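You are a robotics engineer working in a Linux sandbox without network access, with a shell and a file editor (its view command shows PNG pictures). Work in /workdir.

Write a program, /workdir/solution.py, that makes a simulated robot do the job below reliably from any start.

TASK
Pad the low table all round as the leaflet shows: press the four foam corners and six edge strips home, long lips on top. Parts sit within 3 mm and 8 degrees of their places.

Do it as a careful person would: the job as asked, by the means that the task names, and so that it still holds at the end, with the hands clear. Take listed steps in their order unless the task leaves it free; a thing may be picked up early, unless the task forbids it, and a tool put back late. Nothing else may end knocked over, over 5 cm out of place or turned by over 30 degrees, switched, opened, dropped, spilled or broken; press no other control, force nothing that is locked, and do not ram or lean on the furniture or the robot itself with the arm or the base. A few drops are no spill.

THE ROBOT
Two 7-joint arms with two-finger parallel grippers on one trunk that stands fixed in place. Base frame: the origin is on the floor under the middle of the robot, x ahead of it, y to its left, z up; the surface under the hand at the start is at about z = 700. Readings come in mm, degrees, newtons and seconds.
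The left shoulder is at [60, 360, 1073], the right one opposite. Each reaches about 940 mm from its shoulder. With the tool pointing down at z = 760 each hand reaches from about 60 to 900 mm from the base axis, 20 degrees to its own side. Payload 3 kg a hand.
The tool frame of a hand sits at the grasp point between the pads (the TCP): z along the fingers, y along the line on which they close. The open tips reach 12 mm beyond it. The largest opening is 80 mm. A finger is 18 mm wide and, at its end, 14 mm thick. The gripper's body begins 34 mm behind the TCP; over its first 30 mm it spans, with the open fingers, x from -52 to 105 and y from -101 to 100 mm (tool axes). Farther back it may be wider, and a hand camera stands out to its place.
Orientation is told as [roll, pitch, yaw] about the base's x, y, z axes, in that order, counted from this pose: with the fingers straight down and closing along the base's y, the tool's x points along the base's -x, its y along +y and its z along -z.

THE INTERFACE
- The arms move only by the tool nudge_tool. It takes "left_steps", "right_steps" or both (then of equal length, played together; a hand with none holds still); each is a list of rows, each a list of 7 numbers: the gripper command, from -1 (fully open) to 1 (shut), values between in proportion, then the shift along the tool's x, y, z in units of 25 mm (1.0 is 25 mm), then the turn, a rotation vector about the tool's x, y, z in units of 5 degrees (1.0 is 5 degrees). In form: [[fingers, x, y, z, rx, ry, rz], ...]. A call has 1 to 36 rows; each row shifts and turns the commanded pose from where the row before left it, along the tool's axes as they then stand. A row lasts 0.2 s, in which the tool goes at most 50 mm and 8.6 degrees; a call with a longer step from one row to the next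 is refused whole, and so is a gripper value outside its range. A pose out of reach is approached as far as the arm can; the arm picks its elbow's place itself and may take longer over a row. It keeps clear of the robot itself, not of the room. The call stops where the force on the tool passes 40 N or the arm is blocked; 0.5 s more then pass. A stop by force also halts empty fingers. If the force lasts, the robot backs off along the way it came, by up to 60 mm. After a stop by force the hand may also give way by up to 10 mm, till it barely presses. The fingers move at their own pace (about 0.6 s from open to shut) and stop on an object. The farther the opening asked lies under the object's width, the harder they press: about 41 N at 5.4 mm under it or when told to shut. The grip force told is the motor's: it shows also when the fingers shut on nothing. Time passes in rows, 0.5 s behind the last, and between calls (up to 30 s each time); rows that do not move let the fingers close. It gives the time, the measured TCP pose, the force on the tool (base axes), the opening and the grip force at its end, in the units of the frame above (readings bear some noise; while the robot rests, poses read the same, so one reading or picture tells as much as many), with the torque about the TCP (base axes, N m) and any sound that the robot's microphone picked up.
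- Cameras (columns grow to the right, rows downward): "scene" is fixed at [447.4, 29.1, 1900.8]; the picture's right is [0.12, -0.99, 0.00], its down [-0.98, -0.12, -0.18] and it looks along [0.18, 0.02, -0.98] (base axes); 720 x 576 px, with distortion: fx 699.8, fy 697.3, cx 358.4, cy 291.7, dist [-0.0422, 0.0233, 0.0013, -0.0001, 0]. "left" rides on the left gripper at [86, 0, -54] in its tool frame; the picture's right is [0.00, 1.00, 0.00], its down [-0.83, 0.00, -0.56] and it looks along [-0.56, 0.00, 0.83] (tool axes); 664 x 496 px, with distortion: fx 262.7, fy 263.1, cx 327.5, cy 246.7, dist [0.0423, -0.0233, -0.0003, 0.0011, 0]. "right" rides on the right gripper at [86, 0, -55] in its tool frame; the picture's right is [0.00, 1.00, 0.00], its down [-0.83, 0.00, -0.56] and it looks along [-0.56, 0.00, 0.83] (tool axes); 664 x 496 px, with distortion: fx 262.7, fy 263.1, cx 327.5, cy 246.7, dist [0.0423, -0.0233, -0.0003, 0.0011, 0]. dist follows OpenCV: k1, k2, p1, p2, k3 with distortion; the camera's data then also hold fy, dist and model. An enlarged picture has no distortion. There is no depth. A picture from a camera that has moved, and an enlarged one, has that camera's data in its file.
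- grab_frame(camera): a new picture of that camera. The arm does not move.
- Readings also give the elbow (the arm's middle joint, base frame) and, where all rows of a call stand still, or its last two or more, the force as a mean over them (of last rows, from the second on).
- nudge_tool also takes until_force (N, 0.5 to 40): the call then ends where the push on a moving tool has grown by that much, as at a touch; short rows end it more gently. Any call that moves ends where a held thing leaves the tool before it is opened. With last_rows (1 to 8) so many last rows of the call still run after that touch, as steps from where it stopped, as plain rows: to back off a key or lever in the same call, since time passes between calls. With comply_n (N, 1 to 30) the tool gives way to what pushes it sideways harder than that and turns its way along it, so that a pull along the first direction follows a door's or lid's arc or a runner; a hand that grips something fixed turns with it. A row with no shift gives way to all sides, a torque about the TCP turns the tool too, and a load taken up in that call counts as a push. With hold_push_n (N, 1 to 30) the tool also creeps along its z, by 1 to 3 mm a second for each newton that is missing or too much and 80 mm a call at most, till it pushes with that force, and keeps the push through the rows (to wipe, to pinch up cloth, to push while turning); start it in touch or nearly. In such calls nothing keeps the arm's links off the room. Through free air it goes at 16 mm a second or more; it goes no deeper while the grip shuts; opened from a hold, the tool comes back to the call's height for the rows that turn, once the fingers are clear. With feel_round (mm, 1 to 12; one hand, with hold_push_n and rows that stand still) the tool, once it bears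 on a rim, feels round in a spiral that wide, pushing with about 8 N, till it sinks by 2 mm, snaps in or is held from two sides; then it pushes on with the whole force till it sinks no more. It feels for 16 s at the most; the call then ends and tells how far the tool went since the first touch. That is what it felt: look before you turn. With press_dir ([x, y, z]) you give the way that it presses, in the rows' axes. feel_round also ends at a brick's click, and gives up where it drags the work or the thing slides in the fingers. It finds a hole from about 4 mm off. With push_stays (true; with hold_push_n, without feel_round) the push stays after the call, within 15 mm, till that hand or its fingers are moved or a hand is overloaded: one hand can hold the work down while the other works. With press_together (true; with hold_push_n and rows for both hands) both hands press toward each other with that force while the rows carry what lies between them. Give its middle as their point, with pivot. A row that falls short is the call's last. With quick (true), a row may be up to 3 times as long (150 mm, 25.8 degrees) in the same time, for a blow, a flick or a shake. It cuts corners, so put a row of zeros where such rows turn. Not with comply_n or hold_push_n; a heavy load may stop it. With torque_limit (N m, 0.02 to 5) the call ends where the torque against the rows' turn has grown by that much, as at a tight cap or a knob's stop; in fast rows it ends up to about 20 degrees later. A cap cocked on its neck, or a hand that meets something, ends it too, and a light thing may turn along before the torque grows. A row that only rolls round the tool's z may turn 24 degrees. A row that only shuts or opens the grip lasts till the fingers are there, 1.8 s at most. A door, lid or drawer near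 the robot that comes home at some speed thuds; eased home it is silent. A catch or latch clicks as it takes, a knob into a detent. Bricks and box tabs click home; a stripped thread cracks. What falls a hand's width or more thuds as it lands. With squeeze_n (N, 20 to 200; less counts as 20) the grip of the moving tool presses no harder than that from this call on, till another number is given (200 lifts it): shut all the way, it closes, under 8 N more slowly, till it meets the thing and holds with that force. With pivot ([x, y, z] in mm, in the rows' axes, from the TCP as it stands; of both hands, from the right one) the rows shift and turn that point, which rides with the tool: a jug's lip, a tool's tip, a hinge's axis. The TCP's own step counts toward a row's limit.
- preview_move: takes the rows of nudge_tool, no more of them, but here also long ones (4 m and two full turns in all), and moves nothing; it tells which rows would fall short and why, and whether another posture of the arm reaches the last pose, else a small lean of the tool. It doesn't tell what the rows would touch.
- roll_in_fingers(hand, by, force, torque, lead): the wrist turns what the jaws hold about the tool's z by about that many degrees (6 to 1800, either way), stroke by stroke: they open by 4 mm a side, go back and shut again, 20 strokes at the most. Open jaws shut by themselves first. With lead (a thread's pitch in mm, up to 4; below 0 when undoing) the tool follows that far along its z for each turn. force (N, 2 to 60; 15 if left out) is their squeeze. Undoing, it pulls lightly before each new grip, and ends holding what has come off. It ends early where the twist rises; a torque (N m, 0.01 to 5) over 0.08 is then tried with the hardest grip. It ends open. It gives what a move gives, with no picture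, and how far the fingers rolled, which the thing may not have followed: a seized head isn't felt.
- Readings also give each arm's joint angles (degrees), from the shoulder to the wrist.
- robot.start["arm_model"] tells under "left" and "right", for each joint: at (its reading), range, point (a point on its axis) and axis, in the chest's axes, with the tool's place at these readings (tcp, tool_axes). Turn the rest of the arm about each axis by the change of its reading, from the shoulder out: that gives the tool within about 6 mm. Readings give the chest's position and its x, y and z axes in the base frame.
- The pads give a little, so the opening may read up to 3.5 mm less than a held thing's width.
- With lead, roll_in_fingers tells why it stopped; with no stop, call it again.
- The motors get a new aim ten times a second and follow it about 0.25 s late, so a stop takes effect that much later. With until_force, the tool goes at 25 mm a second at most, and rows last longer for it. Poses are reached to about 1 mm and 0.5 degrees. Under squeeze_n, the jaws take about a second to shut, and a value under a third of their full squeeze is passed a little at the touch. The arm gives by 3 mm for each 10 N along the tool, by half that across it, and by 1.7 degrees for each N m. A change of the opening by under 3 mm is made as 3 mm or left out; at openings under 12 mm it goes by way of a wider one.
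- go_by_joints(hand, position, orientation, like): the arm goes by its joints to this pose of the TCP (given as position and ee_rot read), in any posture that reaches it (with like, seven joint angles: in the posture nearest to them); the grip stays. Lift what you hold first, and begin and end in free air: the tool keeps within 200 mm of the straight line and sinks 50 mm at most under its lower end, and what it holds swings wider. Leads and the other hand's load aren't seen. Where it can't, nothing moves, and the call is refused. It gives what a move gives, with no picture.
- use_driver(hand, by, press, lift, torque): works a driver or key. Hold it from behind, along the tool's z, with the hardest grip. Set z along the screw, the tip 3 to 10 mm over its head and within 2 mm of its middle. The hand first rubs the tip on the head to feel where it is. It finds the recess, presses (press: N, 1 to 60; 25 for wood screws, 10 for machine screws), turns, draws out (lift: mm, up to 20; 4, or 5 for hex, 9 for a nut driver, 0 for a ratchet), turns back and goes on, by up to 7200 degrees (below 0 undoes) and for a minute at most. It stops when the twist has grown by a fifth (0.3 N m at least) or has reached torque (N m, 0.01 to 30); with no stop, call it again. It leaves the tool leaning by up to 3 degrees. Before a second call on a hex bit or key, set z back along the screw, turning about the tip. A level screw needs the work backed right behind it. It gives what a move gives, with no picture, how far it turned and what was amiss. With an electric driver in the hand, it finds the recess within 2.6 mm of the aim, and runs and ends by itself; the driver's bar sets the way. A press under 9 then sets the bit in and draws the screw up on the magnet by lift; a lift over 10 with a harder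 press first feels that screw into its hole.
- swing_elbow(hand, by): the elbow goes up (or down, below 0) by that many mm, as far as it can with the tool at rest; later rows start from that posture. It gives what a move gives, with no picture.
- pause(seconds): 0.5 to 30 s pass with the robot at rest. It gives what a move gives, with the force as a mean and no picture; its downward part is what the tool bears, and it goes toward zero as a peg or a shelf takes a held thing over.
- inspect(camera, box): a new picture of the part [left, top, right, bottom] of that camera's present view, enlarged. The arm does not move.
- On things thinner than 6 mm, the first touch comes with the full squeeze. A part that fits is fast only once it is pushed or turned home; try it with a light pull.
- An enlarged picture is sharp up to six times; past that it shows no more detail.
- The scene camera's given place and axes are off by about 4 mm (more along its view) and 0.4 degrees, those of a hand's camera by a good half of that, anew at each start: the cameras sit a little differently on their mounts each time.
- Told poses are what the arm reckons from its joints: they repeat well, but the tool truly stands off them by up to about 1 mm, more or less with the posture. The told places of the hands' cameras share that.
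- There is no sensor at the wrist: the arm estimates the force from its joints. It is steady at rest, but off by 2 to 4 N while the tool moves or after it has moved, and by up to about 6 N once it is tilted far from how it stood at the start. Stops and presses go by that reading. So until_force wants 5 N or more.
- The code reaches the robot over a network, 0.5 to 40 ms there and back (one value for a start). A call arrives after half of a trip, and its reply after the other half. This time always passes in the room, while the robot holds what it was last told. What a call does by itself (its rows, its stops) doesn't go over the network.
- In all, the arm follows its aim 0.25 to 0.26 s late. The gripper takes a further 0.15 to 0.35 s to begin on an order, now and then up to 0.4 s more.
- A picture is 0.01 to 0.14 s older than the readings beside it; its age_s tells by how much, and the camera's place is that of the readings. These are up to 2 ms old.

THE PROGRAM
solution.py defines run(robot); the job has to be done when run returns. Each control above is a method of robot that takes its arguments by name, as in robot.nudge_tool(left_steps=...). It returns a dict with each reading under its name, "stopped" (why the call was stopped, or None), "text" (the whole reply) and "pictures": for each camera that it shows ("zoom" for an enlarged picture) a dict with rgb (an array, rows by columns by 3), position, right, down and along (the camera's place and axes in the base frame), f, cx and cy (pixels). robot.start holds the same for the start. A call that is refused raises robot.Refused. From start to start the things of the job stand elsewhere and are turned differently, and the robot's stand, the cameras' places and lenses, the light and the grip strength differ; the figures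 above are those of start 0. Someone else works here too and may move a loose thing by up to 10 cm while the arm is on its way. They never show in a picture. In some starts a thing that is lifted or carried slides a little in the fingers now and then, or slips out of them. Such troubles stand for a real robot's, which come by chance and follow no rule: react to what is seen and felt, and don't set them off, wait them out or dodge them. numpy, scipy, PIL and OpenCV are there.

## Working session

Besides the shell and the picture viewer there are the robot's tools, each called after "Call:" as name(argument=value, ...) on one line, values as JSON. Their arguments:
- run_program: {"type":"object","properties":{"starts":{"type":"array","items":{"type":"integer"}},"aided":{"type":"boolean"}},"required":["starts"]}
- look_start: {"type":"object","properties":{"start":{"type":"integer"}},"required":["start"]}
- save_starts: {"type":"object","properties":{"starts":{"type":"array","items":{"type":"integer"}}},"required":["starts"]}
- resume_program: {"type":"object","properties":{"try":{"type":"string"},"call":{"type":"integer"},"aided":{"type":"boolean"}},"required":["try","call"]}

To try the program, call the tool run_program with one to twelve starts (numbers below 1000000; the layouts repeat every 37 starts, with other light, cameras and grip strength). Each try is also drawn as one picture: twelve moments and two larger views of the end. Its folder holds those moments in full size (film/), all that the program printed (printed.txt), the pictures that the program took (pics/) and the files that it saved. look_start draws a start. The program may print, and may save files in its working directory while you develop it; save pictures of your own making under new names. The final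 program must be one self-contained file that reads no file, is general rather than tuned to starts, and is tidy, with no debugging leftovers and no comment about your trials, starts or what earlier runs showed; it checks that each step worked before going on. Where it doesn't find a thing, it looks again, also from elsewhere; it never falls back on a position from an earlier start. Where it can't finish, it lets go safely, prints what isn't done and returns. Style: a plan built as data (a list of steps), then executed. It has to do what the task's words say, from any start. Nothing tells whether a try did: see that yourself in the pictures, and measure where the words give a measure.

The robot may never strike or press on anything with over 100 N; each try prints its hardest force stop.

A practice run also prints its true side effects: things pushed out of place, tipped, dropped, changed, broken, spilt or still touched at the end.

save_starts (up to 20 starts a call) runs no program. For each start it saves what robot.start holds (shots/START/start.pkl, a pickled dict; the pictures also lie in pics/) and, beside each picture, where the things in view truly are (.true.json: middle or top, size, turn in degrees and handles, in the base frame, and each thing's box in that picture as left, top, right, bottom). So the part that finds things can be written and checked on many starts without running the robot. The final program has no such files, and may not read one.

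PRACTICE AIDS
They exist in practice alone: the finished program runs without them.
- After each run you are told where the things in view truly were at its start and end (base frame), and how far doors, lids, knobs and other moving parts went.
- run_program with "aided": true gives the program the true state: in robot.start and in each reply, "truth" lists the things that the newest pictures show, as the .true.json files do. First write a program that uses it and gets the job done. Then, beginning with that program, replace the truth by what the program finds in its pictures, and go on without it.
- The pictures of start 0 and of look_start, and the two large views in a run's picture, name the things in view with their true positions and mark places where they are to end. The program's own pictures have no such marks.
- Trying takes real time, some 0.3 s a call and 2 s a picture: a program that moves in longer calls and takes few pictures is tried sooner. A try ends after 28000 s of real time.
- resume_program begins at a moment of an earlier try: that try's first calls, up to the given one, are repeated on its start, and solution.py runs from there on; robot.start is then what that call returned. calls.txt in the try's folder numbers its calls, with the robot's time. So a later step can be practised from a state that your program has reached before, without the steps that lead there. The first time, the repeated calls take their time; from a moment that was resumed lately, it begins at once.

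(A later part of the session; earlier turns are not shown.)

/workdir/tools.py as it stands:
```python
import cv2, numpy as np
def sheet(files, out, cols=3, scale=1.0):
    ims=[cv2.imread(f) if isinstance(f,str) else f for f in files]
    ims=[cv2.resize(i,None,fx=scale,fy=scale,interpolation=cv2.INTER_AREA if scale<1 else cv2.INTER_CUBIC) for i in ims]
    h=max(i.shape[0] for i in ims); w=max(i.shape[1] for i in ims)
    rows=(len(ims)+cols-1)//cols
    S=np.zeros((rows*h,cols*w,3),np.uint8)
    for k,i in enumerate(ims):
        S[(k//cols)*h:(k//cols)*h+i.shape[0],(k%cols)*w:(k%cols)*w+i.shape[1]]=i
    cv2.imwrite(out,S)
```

View /workdir/pics/s2.png

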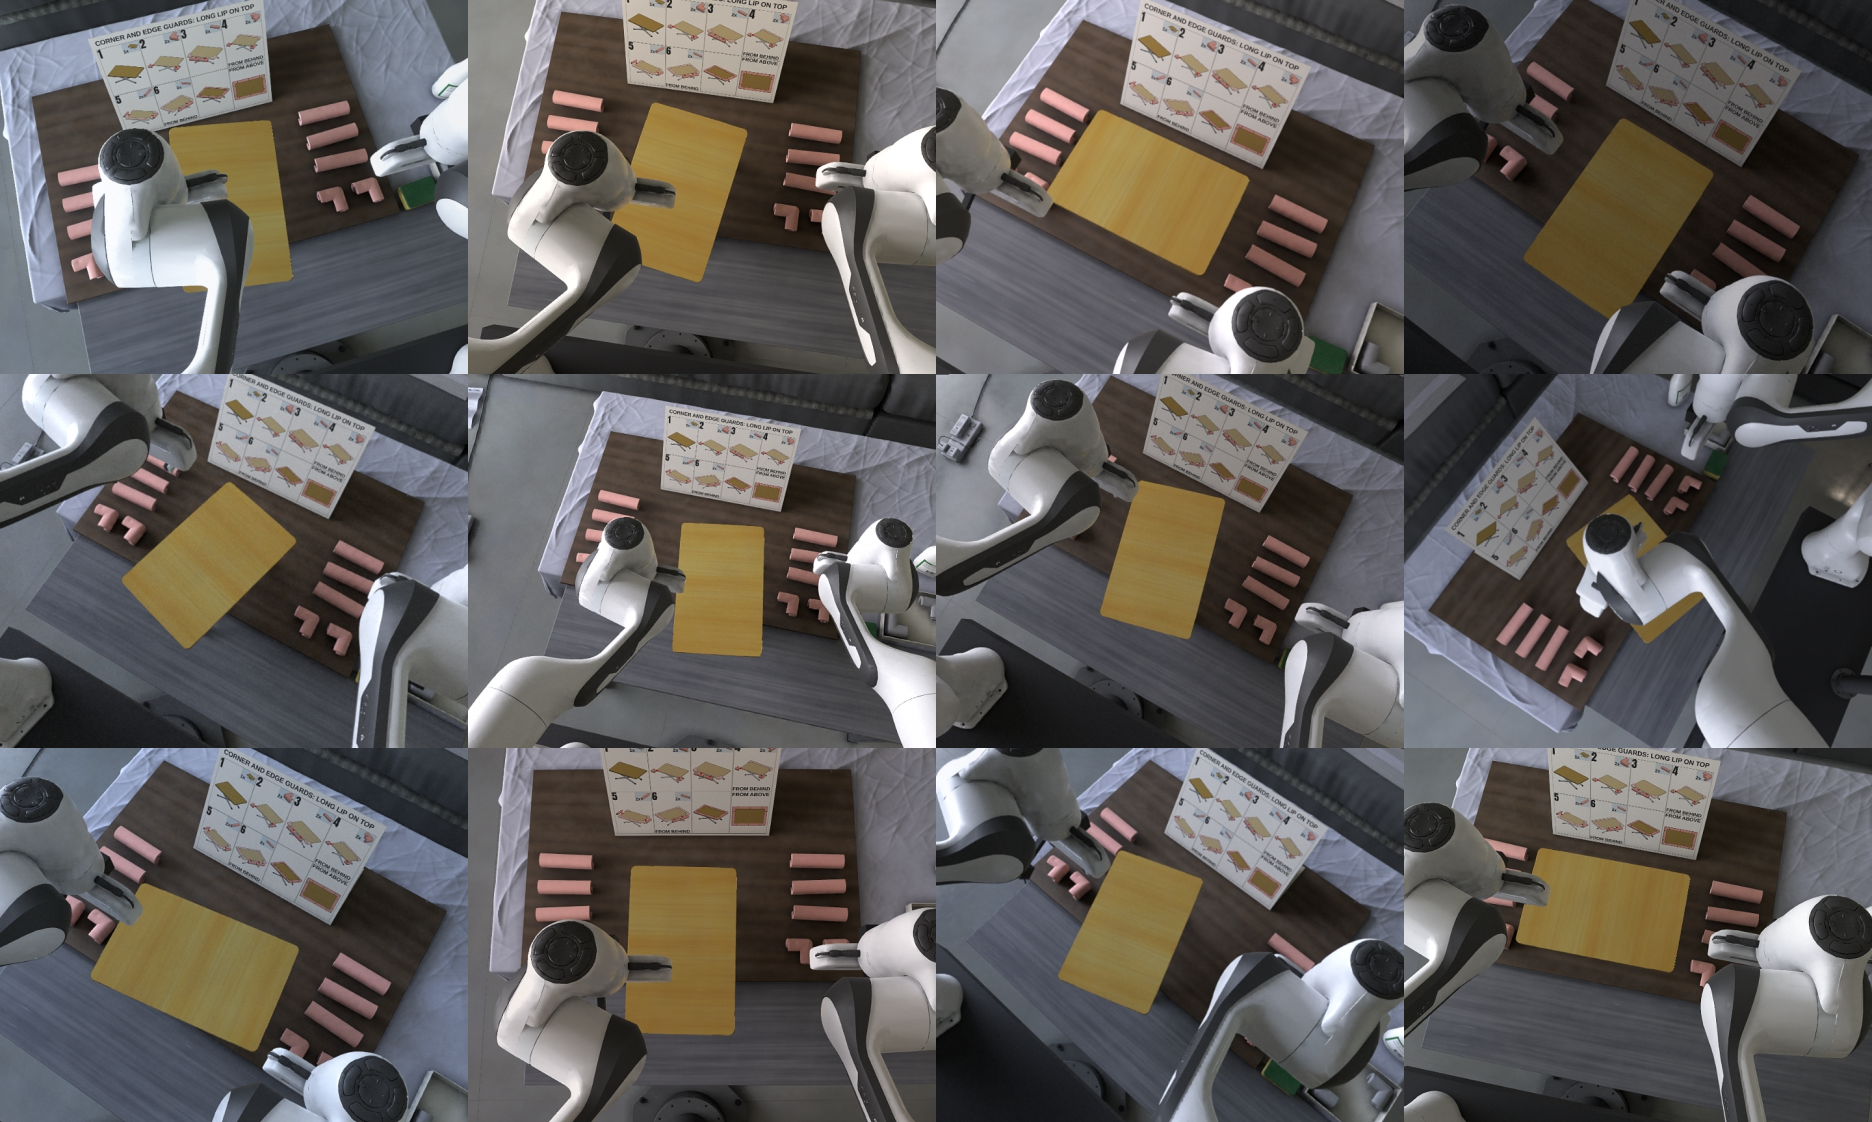

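View /workdir/pics/s3.png

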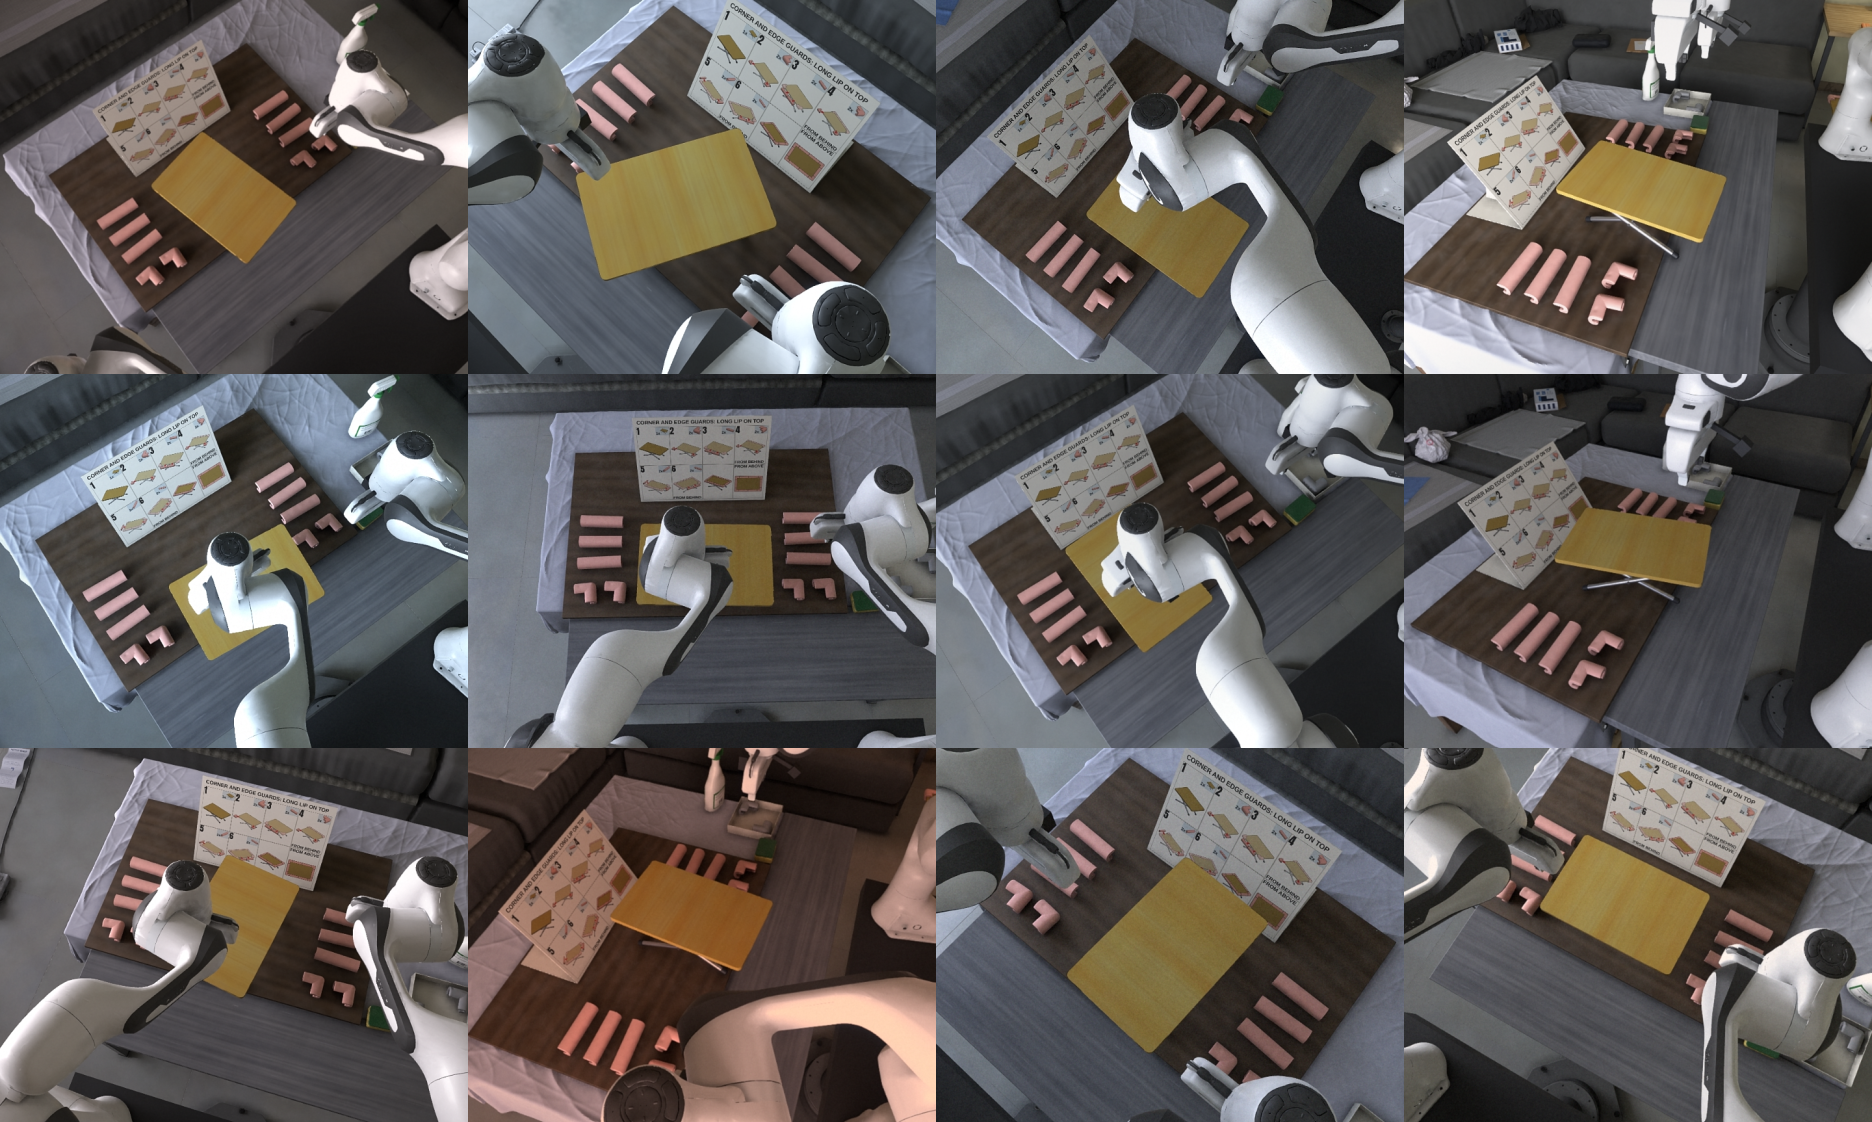

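```bash
cd /workdir; cat > base.py <<'EOF'
import numpy as np, cv2, pickle
from scipy.spatial.transform import Rotation as Rot
R0=np.diag([-1.,1.,-1.])
def rot_of(e): return Rot.from_euler('xyz',e,degrees=True).as_matrix()@R0
def eul_of(R): return Rot.from_matrix(R@R0).as_euler('xyz',degrees=True)
def rz(a): return Rot.from_euler('z',a,degrees=True).as_matrix()
class Bot:
    def __init__(s,robot):
        s.r=robot; s.last=robot.start; s.g={'left':-1,'right':-1}
    def pose(s,h): return np.array(s.last[h+'_position'],float),rot_of(s.last[h+'_ee_rot'])
    def rows(s,h,targets,step=40,turn=8):
        p,R=s.pose(h); rows=[]
        for q,Q in targets:
            q=np.array(q,float)
            rv=Rot.from_matrix(R.T@Q).as_rotvec()
            n=int(max(1,np.ceil(np.linalg.norm(q-p)/step),np.ceil(np.degrees(np.linalg.norm(rv))/turn)))
            d=(q-p)/n; dR=Rot.from_rotvec(rv/n).as_matrix()
            for i in range(n):
                rows.append([s.g[h],*(R.T@d/25),*(np.degrees(rv)/n/5)])
                R=R@dR
            p=q
        return [[float(x) for x in r] for r in rows]
    def move(s,h,targets,step=40,turn=8,**kw):
        rows=s.rows(h,targets,step,turn)
        for i in range(0,len(rows),36):
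            s.last=s.r.nudge_tool(**{h+'_steps':rows[i:i+36]},**kw)
            if s.last['stopped']: print('STOP',s.last['stopped']); break
        return s.last
    def grip(s,h,g,**kw):
        s.g[h]=g
        s.last=s.r.nudge_tool(**{h+'_steps':[[g,0,0,0,0,0,0]]},**kw); return s.last
EOF
cat > body.py <<'EOF'
def run(robot):
    b=Bot(robot)
    print(robot.start['truth'])
    r=b.move('left',[([450,450,1100],R0)])
    print(r['text'], r.keys(), r['pictures'].keys())
    r=b.move('right',[([450,-450,1100],R0)])
    r=robot.grab_frame(camera='scene'); print(r['text'])
    r=robot.inspect(camera='scene',box=[230,0,520,160]);print(r['text'],{k:v for k,v in r['pictures']['zoom'].items() if k!='rgb'},r['pictures']['zoom']['rgb'].shape)
    # leaflet from the hand
    Q=rot_of([0,-25,0])
    r=b.move('left',[([760,90,1010],Q)])
    r=robot.grab_frame(camera='left')
    for box in ([130,100,330,250],[330,100,530,250],[130,250,330,400],[330,250,530,400]):
        r=robot.inspect(camera='left',box=box)
    r=b.move('left',[([450,450,1100],R0)])
    r=b.move('right',[([640,-255,850],R0)])
    r=robot.grab_frame(camera='right')
    r=robot.inspect(camera='right',box=[200,80,460,280])
    r=b.move('right',[([711,-340,800],rot_of([0,0,90]))])
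    r=robot.grab_frame(camera='right')
    r=b.move('right',[([711,-400,790],rot_of([0,-35,90]))])
    r=robot.grab_frame(camera='right')
    print(r['text'])
EOF
cat base.py body.py > solution.py
```

```text
(no output)
```

Call:
run_program(starts=[0], aided=true)

```text
start 0: the program ran to its end; ended at 19 s after 18 calls; force stops 0; side effects: none; picture: runs/003_start0/film.png
truly, at the start (base frame, mm): low table middle [609.0, 77.0, 780.0], turned -1.0 degrees; foam corner piece middle [618.0, 355.0, 732.0], turned 41.0 degrees; foam corner piece middle [617.0, -206.0, 732.0], turned 44.0 degrees; foam corner piece middle [617.0, -304.0, 732.0], turned 47.0 degrees; foam corner piece middle [616.0, 449.0, 732.0], turned 50.0 degrees; foam edge strip middle [711.0, 415.0, 732.0], turned -88.0 degrees; foam edge strip middle [711.0, -255.0, 732.0], turned -93.0 degrees; foam edge strip middle [783.0, 415.0, 732.0], turned -91.0 degrees; foam edge strip middle [783.0, -255.0, 732.0], turned -88.0 degrees; foam edge strip middle [855.0, 415.0, 732.0], turned -93.0 degrees; foam edge strip middle [855.0, -255.0, 732.0], turned -91.0 degrees
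truly, at the end (base frame, mm): low table middle [609.0, 77.0, 780.0], turned -1.0 degrees; foam corner piece middle [618.0, 355.0, 732.0], turned 41.0 degrees; foam corner piece middle [617.0, -206.0, 732.0], turned 44.0 degrees; foam corner piece middle [617.0, -304.0, 732.0], turned 47.0 degrees; foam corner piece middle [616.0, 449.0, 732.0], turned 50.0 degrees; foam edge strip middle [711.0, 415.0, 732.0], turned -88.0 degrees; foam edge strip middle [711.0, -255.0, 732.0], turned -93.0 degrees; foam edge strip middle [783.0, 415.0, 732.0], turned -91.0 degrees; foam edge strip middle [783.0, -255.0, 732.0], turned -88.0 degrees; foam edge strip middle [855.0, 415.0, 732.0], turned -93.0 degrees; foam edge strip middle [855.0, -255.0, 732.0], turned -91.0 degrees; sponge middle [572.0, -435.0, 716.0]; spare corner guard middle [609.0, -539.0, 719.0], turned -134.0 degrees; guard tray middle [655.0, -595.0, 717.0], turned -90.0 degrees
6.0, 449.0, 732.0], 'size': [93.0, 34.0, 66.0], 'yaw': 50.0, 'tilt': 90, 'foot_top_z': [715.0, 749.0]}, {'name': 'foam edge strip', 'centre': [711.0, 415.0, 732.0], 'size': [139.0, 34.0, 34.0], 'yaw': -88.0, 'tilt': 90, 'foot_top_z': [715.0, 749.0]}, {'name': 'foam edge strip', 'centre': [711.0, -255.0, 732.0], 'size': [139.0, 34.0, 34.0], 'yaw': -93.0, 'tilt': 90, 'foot_top_z': [715.0, 749.0]}, {'name': 'foam edge strip', 'centre': [783.0, 415.0, 732.0], 'size': [139.0, 34.0, 34.0], 'yaw': -91.0, 'tilt': 90, 'foot_top_z': [715.0, 749.0]}, {'name': 'foam edge strip', 'centre': [783.0, -255.0, 732.0], 'size': [139.0, 34.0, 34.0], 'yaw': -88.0, 'tilt': 90, 'foot_top_z': [715.0, 749.0]}, {'name': 'foam edge strip', 'centre': [855.0, 415.0, 732.0], 'size': [139.0, 34.0, 34.0], 'yaw': -93.0, 'tilt': 90, 'foot_top_z': [715.0, 749.0]}, {'name':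 'foam edge strip', 'centre': [855.0, -255.0, 732.0], 'size': [139.0, 34.0, 34.0], 'yaw': -91.0, 'tilt': 90, 'foot_top_z': [715.0, 749.0]}]
time: 2.4
left_position: [449.1, 450.8, 1099.6]
left_ee_rot: [-0.2, -0.1, -0.1]
left_ft_force: [-2.5, 0.5, -0.7]
left_ft_torque: [-0.17, -0.24, 0.14]
left_opening: 80.0
left_gripper_force: 0.0
left_joint angles: [2.2, -28.2, -13.9, 141.9, -6.9, 65.7, -7.3]
left_elbow: [-18.1, 383.0, 1388.9]
right_position: [499.4, -229.3, 1181.0]
right_ee_rot: [0.0, 0.0, 0.0]
right_ft_force: [0.0, -0.4, 0.0]
right_ft_torque: [-0.01, -0.03, 0.0]
right_opening: 80.0
right_gripper_force: 0.1
right_joint angles: [6.3, -18.8, 8.9, 122.2, 3.0, 76.4, 14.0]
right_elbow: [33.9, -350.1, 1397.9]
left joints allow a turn about the tool's z of: [250.0, -190.0]
chest position: [0.1, -0.2, 1072.9]
chest axes: [[1.0, 0.0001, -0.0001], [-0.0001, 1.0, 0.0002], [0.0001, -0.0002, 1.0]] dict_keys(['stopped', 'text', 'time', 'left_position', 'left_ee_rot', 'left_ft_force', 'left_ft_torque', 'left_opening', 'left_gripper_force', 'left_joint angles', 'left_elbow', 'right_position', 'right_ee_rot', 'right_ft_force', 'right_ft_torque', 'right_opening', 'right_gripper_force', 'right_joint angles', 'right_elbow', "left joints allow a turn about the tool's z of", 'chest position', 'chest axes', 'truth', 'pictures']) dict_keys([])
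taken
2.46 times; it has an f, cx and cy of its own {'position': array([ 447.4,   29.1, 1900.8]), 'right': array([ 0.1204, -0.9927,  0.    ]), 'down': array([-0.9762, -0.1184, -0.1815]), 'along': array([ 0.1802,  0.0219, -0.9834]), 'f': 1721.4, 'cx': 318.5, 'cy': 734.2, 'age_s': 0.092} (579, 720, 3)
taken
```

```bash
cd /workdir; ls runs/003_start0 runs/003_start0/*/; cat runs/003_start0/calls.txt | cut -c1-200; tail -25 runs/003_start0/printed.txt | cut -c1-300
```

```text
runs/003_start0:
calls.txt
film
film.png
pics
printed.txt
solution.py

runs/003_start0/film/:
00_0s.png
01_0s.png
02_4s.png
03_4s.png
04_4s.png
05_11s.png
06_11s.png
07_17s.png
08_17s.png
09_17s.png
10_19s.png
11_19s.png

runs/003_start0/pics/:
000_left.json
000_left.png
000_right.json
000_right.png
000_scene.json
000_scene.png
003_scene.json
003_scene.png
004_zoom.json
004_zoom.png
006_left.json
006_left.png
007_zoom.json
007_zoom.png
008_zoom.json
008_zoom.png
009_zoom.json
009_zoom.png
010_zoom.json
010_zoom.png
014_right.json
014_right.png
015_zoom.json
015_zoom.png
018_right.json
018_right.png
020_right.json
020_right.png
1 2.4 s nudge_tool
2 4.3 s nudge_tool
3 4.3 s grab_frame
4 4.4 s inspect
5 7.9 s nudge_tool
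6 7.9 s grab_frame
7 7.9 s inspect
8 8.0 s inspect
9 8.0 s inspect
10 8.1 s inspect
11 11.2 s nudge_tool
12 13.7 s nudge_tool
13 13.8 s grab_frame
14 13.8 s inspect
15 16.7 s nudge_tool
16 16.8 s grab_frame
17 19.1 s nudge_tool
18 19.1 s grab_frame
[{'name': 'low table', 'centre': [609.0, 77.0, 780.0], 'size': [384.0, 243.0, 146.0], 'yaw': -1.0, 'tilt': 3, 'foot_top_z': [697.0, 864.0]}, {'name': 'foam corner piece', 'centre': [618.0, 355.0, 732.0], 'size': [93.0, 34.0, 66.0], 'yaw': 41.0, 'tilt': 90, 'foot_top_z': [715.0, 749.0]}, {'name': 'fo
time: 2.4
left_position: [449.1, 450.8, 1099.6]
left_ee_rot: [-0.2, -0.1, -0.1]
left_ft_force: [-2.5, 0.5, -0.7]
left_ft_torque: [-0.17, -0.24, 0.14]
left_opening: 80.0
left_gripper_force: 0.0
left_joint angles: [2.2, -28.2, -13.9, 141.9, -6.9, 65.7, -7.3]
left_elbow: [-18.1, 383.0, 1388.9]
right_position: [499.4, -229.3, 1181.0]
right_ee_rot: [0.0, 0.0, 0.0]
right_ft_force: [0.0, -0.4, 0.0]
right_ft_torque: [-0.01, -0.03, 0.0]
right_opening: 80.0
right_gripper_force: 0.1
right_joint angles: [6.3, -18.8, 8.9, 122.2, 3.0, 76.4, 14.0]
right_elbow: [33.9, -350.1, 1397.9]
left joints allow a turn about the tool's z of: [250.0, -190.0]
chest position: [0.1, -0.2, 1072.9]
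chest axes: [[1.0, 0.0001, -0.0001], [-0.0001, 1.0, 0.0002], [0.0001, -0.0002, 1.0]] dict_keys(['stopped', 'text', 'time', 'left_position', 'left_ee_rot', 'left_ft_force', 'left_ft_torque', 'left_opening', 'left_gripper_force', 'left_joint angles', 'left_elbow', 'right_position', 'right_ee_rot', 'ri
taken
2.46 times; it has an f, cx and cy of its own {'position': array([ 447.4,   29.1, 1900.8]), 'right': array([ 0.1204, -0.9927,  0.    ]), 'down': array([-0.9762, -0.1184, -0.1815]), 'along': array([ 0.1802,  0.0219, -0.9834]), 'f': 1721.4, 'cx': 318.5, 'cy': 734.2, 'age_s': 0.092} (579, 720, 3)
taken
```

```bash
cd /workdir; python3 -c "
from tools import *
P='runs/003_start0/pics/'
im=[cv2.imread(P+f'{i:03d}_zoom.png')[::-1,::-1] for i in (10,9,8,7)]
sheet(im,'pics/a.png',2)
sheet([P+'006_left.png',P+'014_right.png',P+'015_zoom.png',P+'018_right.png',P+'020_right.png',P+'004_zoom.png'],'pics/b.png',3)
"
```

```text
(no output)
```

View /workdir/pics/a.png

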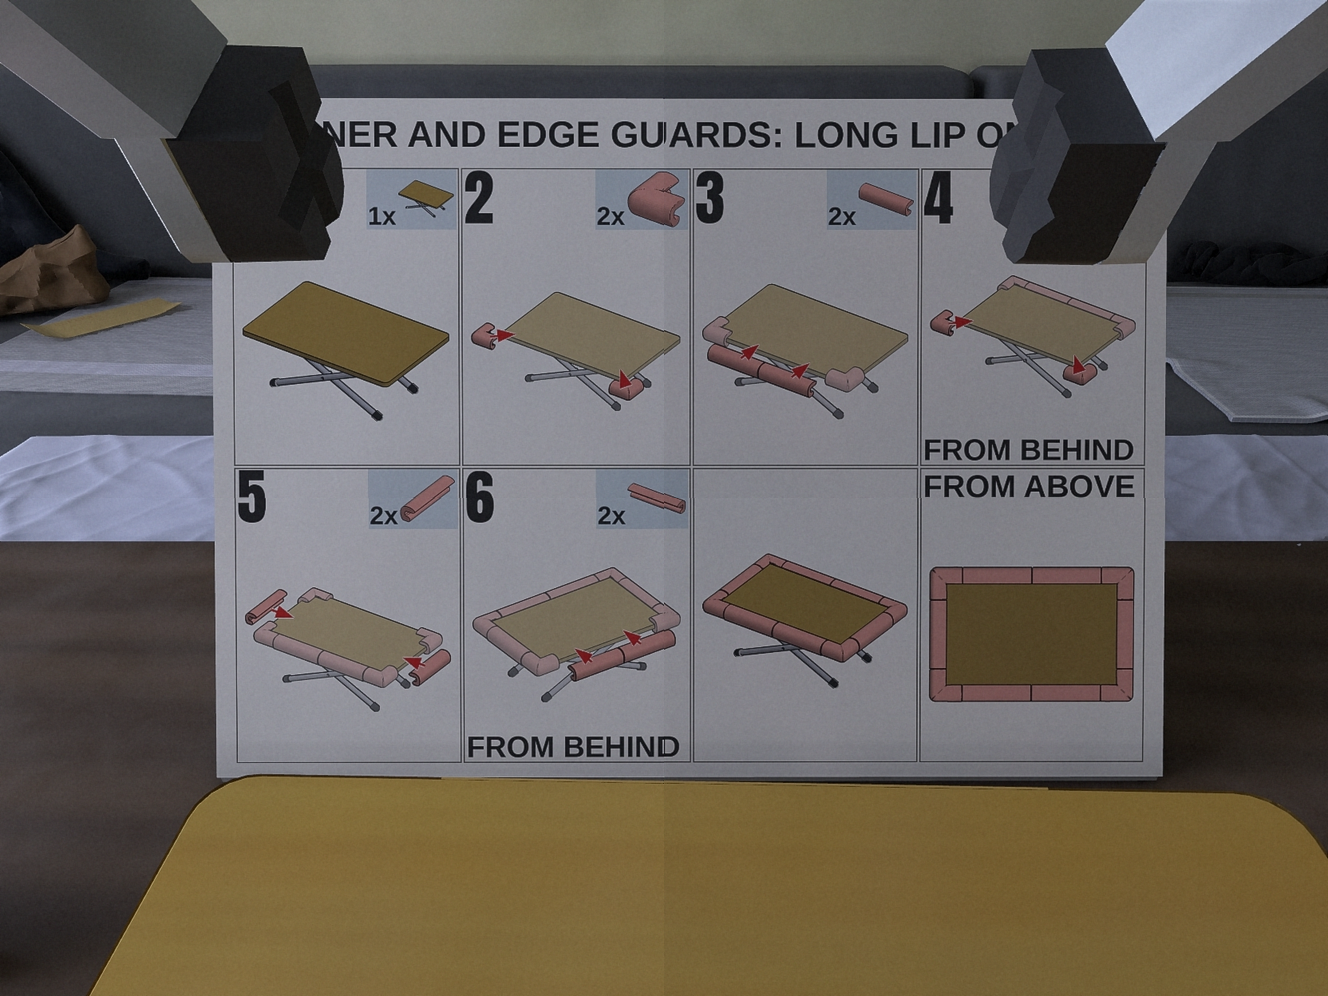

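View /workdir/pics/b.png

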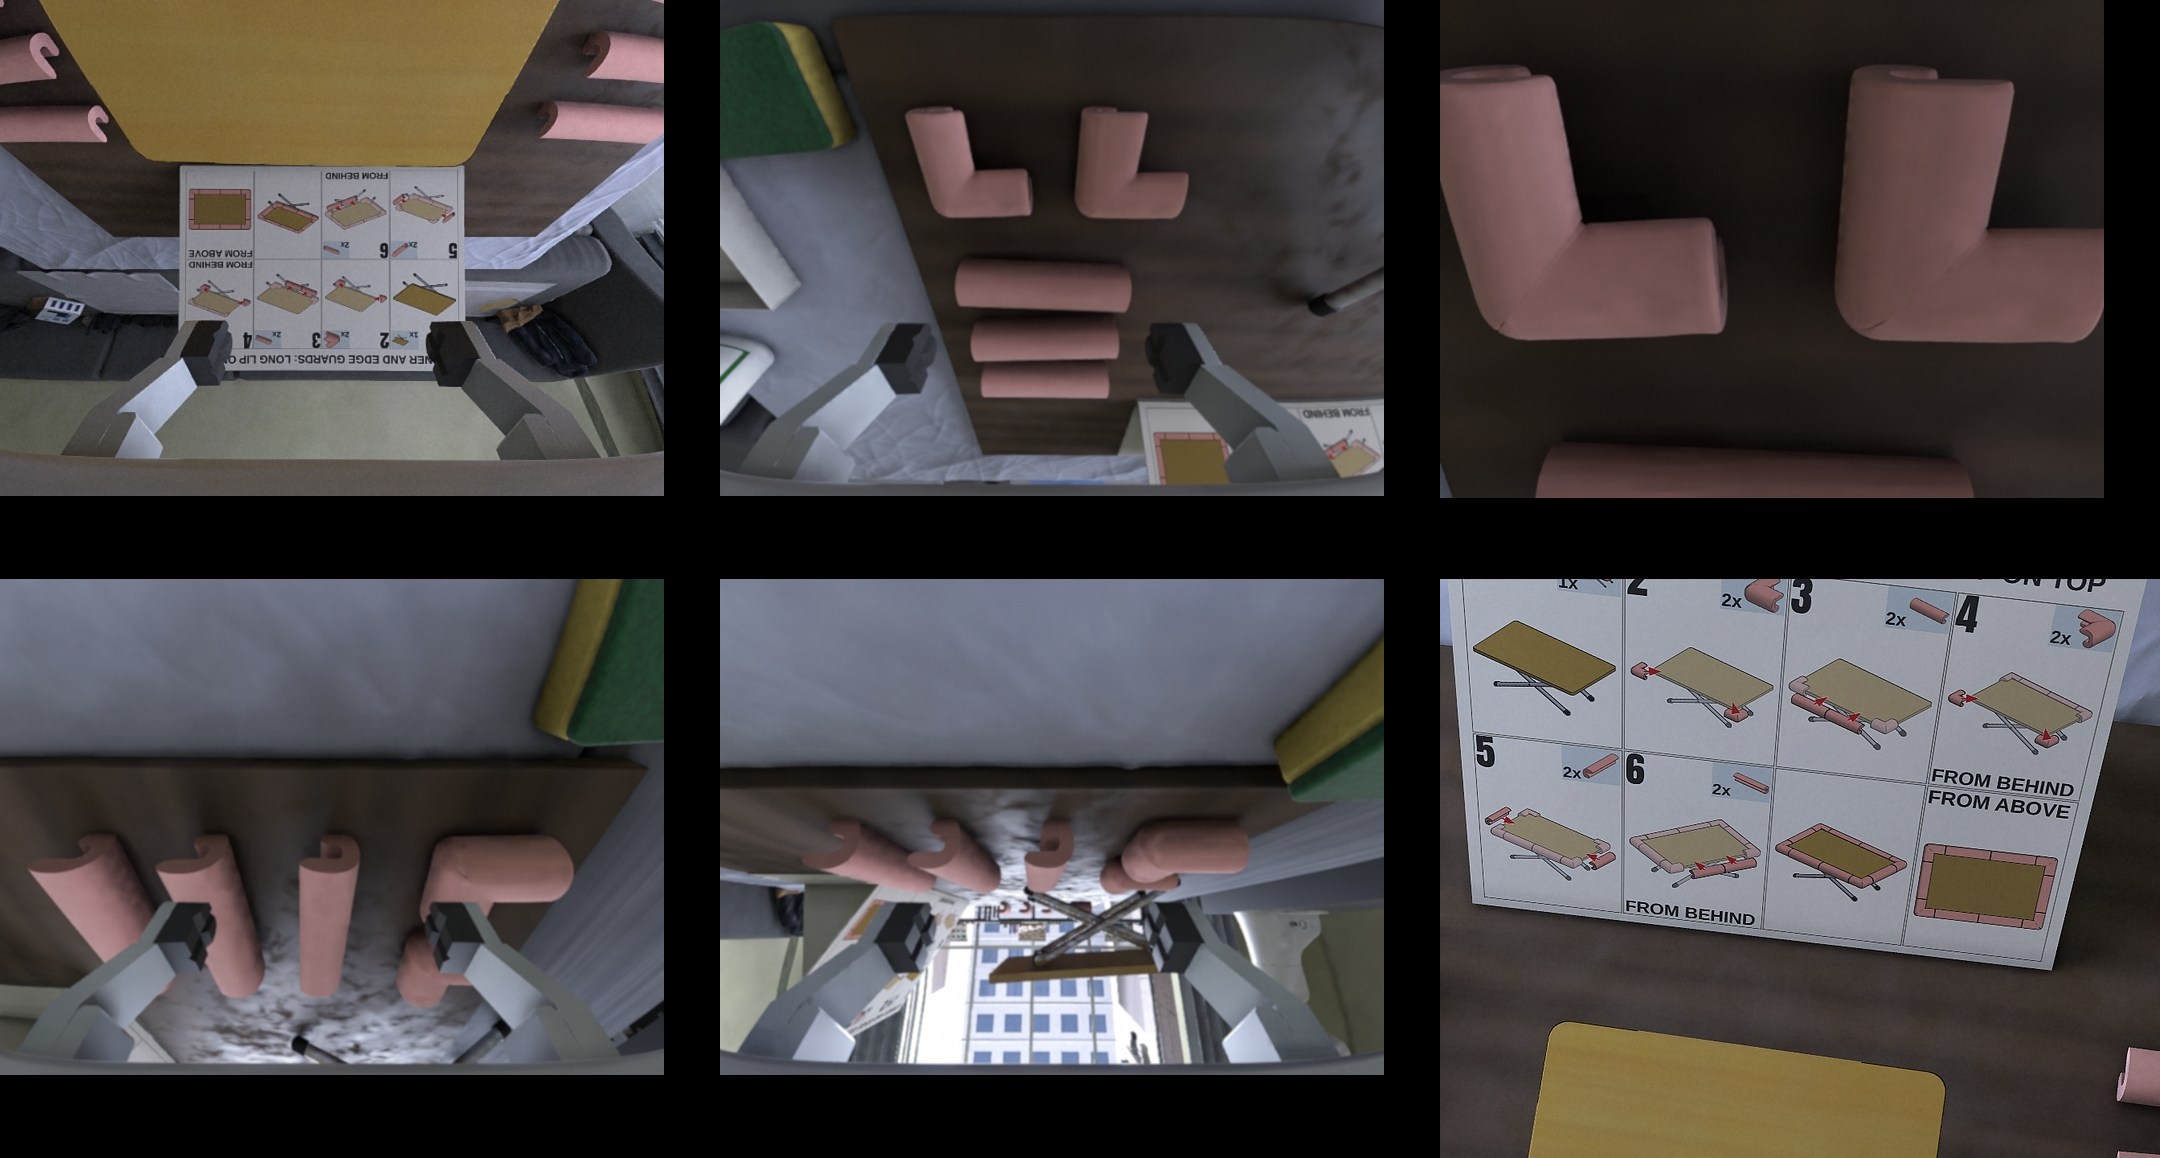

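```bash
cd /workdir; cat >> base.py <<'EOF'
def project(pic,P):
    P=np.atleast_2d(np.array(P,float))-pic['position']
    x=P@pic['right']/(P@pic['along']); y=P@pic['down']/(P@pic['along'])
    if 'dist' in pic:
        k1,k2,p1,p2,k3=pic['dist']; r2=x*x+y*y; k=1+k1*r2+k2*r2*r2+k3*r2**3
        x,y=x*k+2*p1*x*y+p2*(r2+2*x*x), y*k+p1*(r2+2*y*y)+2*p2*x*y
    return np.c_[pic['cx']+pic['f']*x,pic['cy']+pic.get('fy',pic['f'])*y]
def zoom_at(robot,cam,P,half=55,pic=None):
    pic=pic or robot.grab_frame(camera=cam)['pictures'][cam]
    u,v=project(pic,P)[0]
    return robot.inspect(camera=cam,box=[int(u-half),int(v-half*.75),int(u+half),int(v+half*.75)])['pictures']['zoom']
EOF
cat > body.py <<'EOF'
def run(robot):
    b=Bot(robot)
    r=b.move('left',[([450,450,1100],R0)])
    r=b.move('right',[([711,-400,900],rot_of([0,-35,90])),([711,-400,790],rot_of([0,-35,90]))])
    zoom_at(robot,'right',[711,-324,732],40)
    # pick strip
    r=b.move('right',[([711,-400,850],rot_of([0,-35,90])),([711,-255,850],rot_of([0,0,87])),([711,-255,748],rot_of([0,0,87]))])
    robot.grab_frame(camera='right')
    r=b.grip('right',1,squeeze_n=20); print(r['right_opening'],r['right_gripper_force'],r['right_ft_force'])
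    robot.grab_frame(camera='right')
    r=b.move('right',[([711,-255,1000],rot_of([0,0,87])),([600,-100,1050],rot_of([0,0,90]))])
    print(r['right_opening'],r['right_gripper_force'],r['right_ft_force'],[t for t in r['truth'] if t['centre'][2]>900])
    robot.grab_frame(camera='right')
    # left camera looks along -y at the strip end
    Q=rot_of([0,-56,-90])
    cam=np.array([600,-100+70+130,1034.]); 
    p=cam-Q@np.array([86,0,-54.]); print(p)
    r=b.move('left',[(p+[0,150,0],Q),(p,Q)])
    z=zoom_at(robot,'left',[600,-30,1034],55)
    print(r['text'])
    # table edge
    r=b.move('left',[(p+[0,150,0],Q)])
    r=b.move('right',[([600,-300,1050],rot_of([0,0,90]))])
    Q=rot_of([0,-45,-90]); cam=np.array([440,340,880.]); p=cam-Q@np.array([86,0,-54.])
    r=b.move('left',[(p+[0,100,100],Q),(p,Q)])
    pic=robot.grab_frame(camera='left')['pictures']['left']
    zoom_at(robot,'left',[430,198,840],55,pic)
    zoom_at(robot,'left',[530,198,800],130,pic)
EOF
cat base.py body.py > solution.py
```

```text
(no output)
```

Call:
run_program(starts=[0], aided=true)

```text
start 0: the program ran to its end; ended at 25 s after 19 calls; force stops 0; side effects: low strip1 is still touched; picture: runs/004_start0/film.png
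truly, at the start (base frame, mm): low table middle [609.0, 77.0, 780.0], turned -1.0 degrees; foam corner piece middle [618.0, 355.0, 732.0], turned 41.0 degrees; foam corner piece middle [617.0, -206.0, 732.0], turned 44.0 degrees; foam corner piece middle [617.0, -304.0, 732.0], turned 47.0 degrees; foam corner piece middle [616.0, 449.0, 732.0], turned 50.0 degrees; foam edge strip middle [711.0, 415.0, 732.0], turned -88.0 degrees; foam edge strip middle [711.0, -255.0, 732.0], turned -93.0 degrees; foam edge strip middle [783.0, 415.0, 732.0], turned -91.0 degrees; foam edge strip middle [783.0, -255.0, 732.0], turned -88.0 degrees; foam edge strip middle [855.0, 415.0, 732.0], turned -93.0 degrees; foam edge strip middle [855.0, -255.0, 732.0], turned -91.0 degrees
truly, at the end (base frame, mm): low table middle [609.0, 77.0, 780.0], turned -1.0 degrees; foam corner piece middle [618.0, 355.0, 732.0], turned 41.0 degrees; foam corner piece middle [617.0, -206.0, 732.0], turned 44.0 degrees; foam corner piece middle [617.0, -304.0, 732.0], turned 47.0 degrees; foam corner piece middle [616.0, 449.0, 732.0], turned 50.0 degrees; foam edge strip middle [711.0, 415.0, 732.0], turned -88.0 degrees; foam edge strip middle [600.0, -300.0, 1034.0], turned -90.0 degrees; foam edge strip middle [783.0, 415.0, 732.0], turned -91.0 degrees; foam edge strip middle [783.0, -255.0, 732.0], turned -88.0 degrees; foam edge strip middle [855.0, 415.0, 732.0], turned -93.0 degrees; foam edge strip middle [855.0, -255.0, 732.0], turned -91.0 degrees; sponge middle [572.0, -435.0, 716.0]
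20.4 18.5 [0.8, -1.4, 0.0]
20.2 17.6 [-0.4, -1.3, 1.5] [{'name': 'foam edge strip', 'centre': [601.0, -100.0, 1036.0], 'size': [139.0, 34.0, 34.0], 'yaw': -90.0, 'tilt': 93, 'foot_top_z': [1017.0, 1054.0]}]
[ 600.            7.14138138 1075.10081445]
time: 19.5
left_position: [601.2, 6.9, 1075.4]
left_ee_rot: [0.1, -56.0, -90.2]
left_ft_force: [-1.1, -0.4, -1.2]
left_ft_torque: [-0.12, 0.0, 0.34]
left_opening: 80.0
left_gripper_force: 0.1
left_joint angles: [55.4, 12.5, -34.6, 114.0, 76.0, 59.3, -112.8]
left_elbow: [175.0, 276.0, 1367.0]
right_position: [600.3, -100.3, 1051.1]
right_ee_rot: [-0.1, -0.1, 90.1]
right_ft_force: [-1.1, -1.7, 0.0]
right_ft_torque: [0.08, -0.03, 0.03]
right_opening: 20.2
right_gripper_force: 17.3
right_joint angles: [39.1, 10.0, -14.2, 109.1, 2.9, 61.1, -66.4]
right_elbow: [176.1, -291.0, 1370.1]
left joints allow a turn about the tool's z of: [90.0, -230.0]
chest position: [0.0, 0.2, 1072.9]
chest axes: [[1.0, 0.0, -0.0001], [0.0, 1.0, -0.0002], [0.0001, 0.0002, 1.0]]
```

```bash
cd /workdir; ls runs/004_start0/pics/*.png; python3 -c "
from tools import *
import glob
f=sorted(glob.glob('runs/004_start0/pics/*.png'))[3:]
sheet(f[:6],'pics/a.png',3)
sheet(f[6:],'pics/b.png',2)
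"
```

```text
runs/004_start0/pics/000_left.png
runs/004_start0/pics/000_right.png
runs/004_start0/pics/000_scene.png
runs/004_start0/pics/004_right.png
runs/004_start0/pics/005_zoom.png
runs/004_start0/pics/007_right.png
runs/004_start0/pics/010_right.png
runs/004_start0/pics/012_right.png
runs/004_start0/pics/015_left.png
runs/004_start0/pics/016_zoom.png
runs/004_start0/pics/021_left.png
runs/004_start0/pics/022_zoom.png
runs/004_start0/pics/023_zoom.png
```

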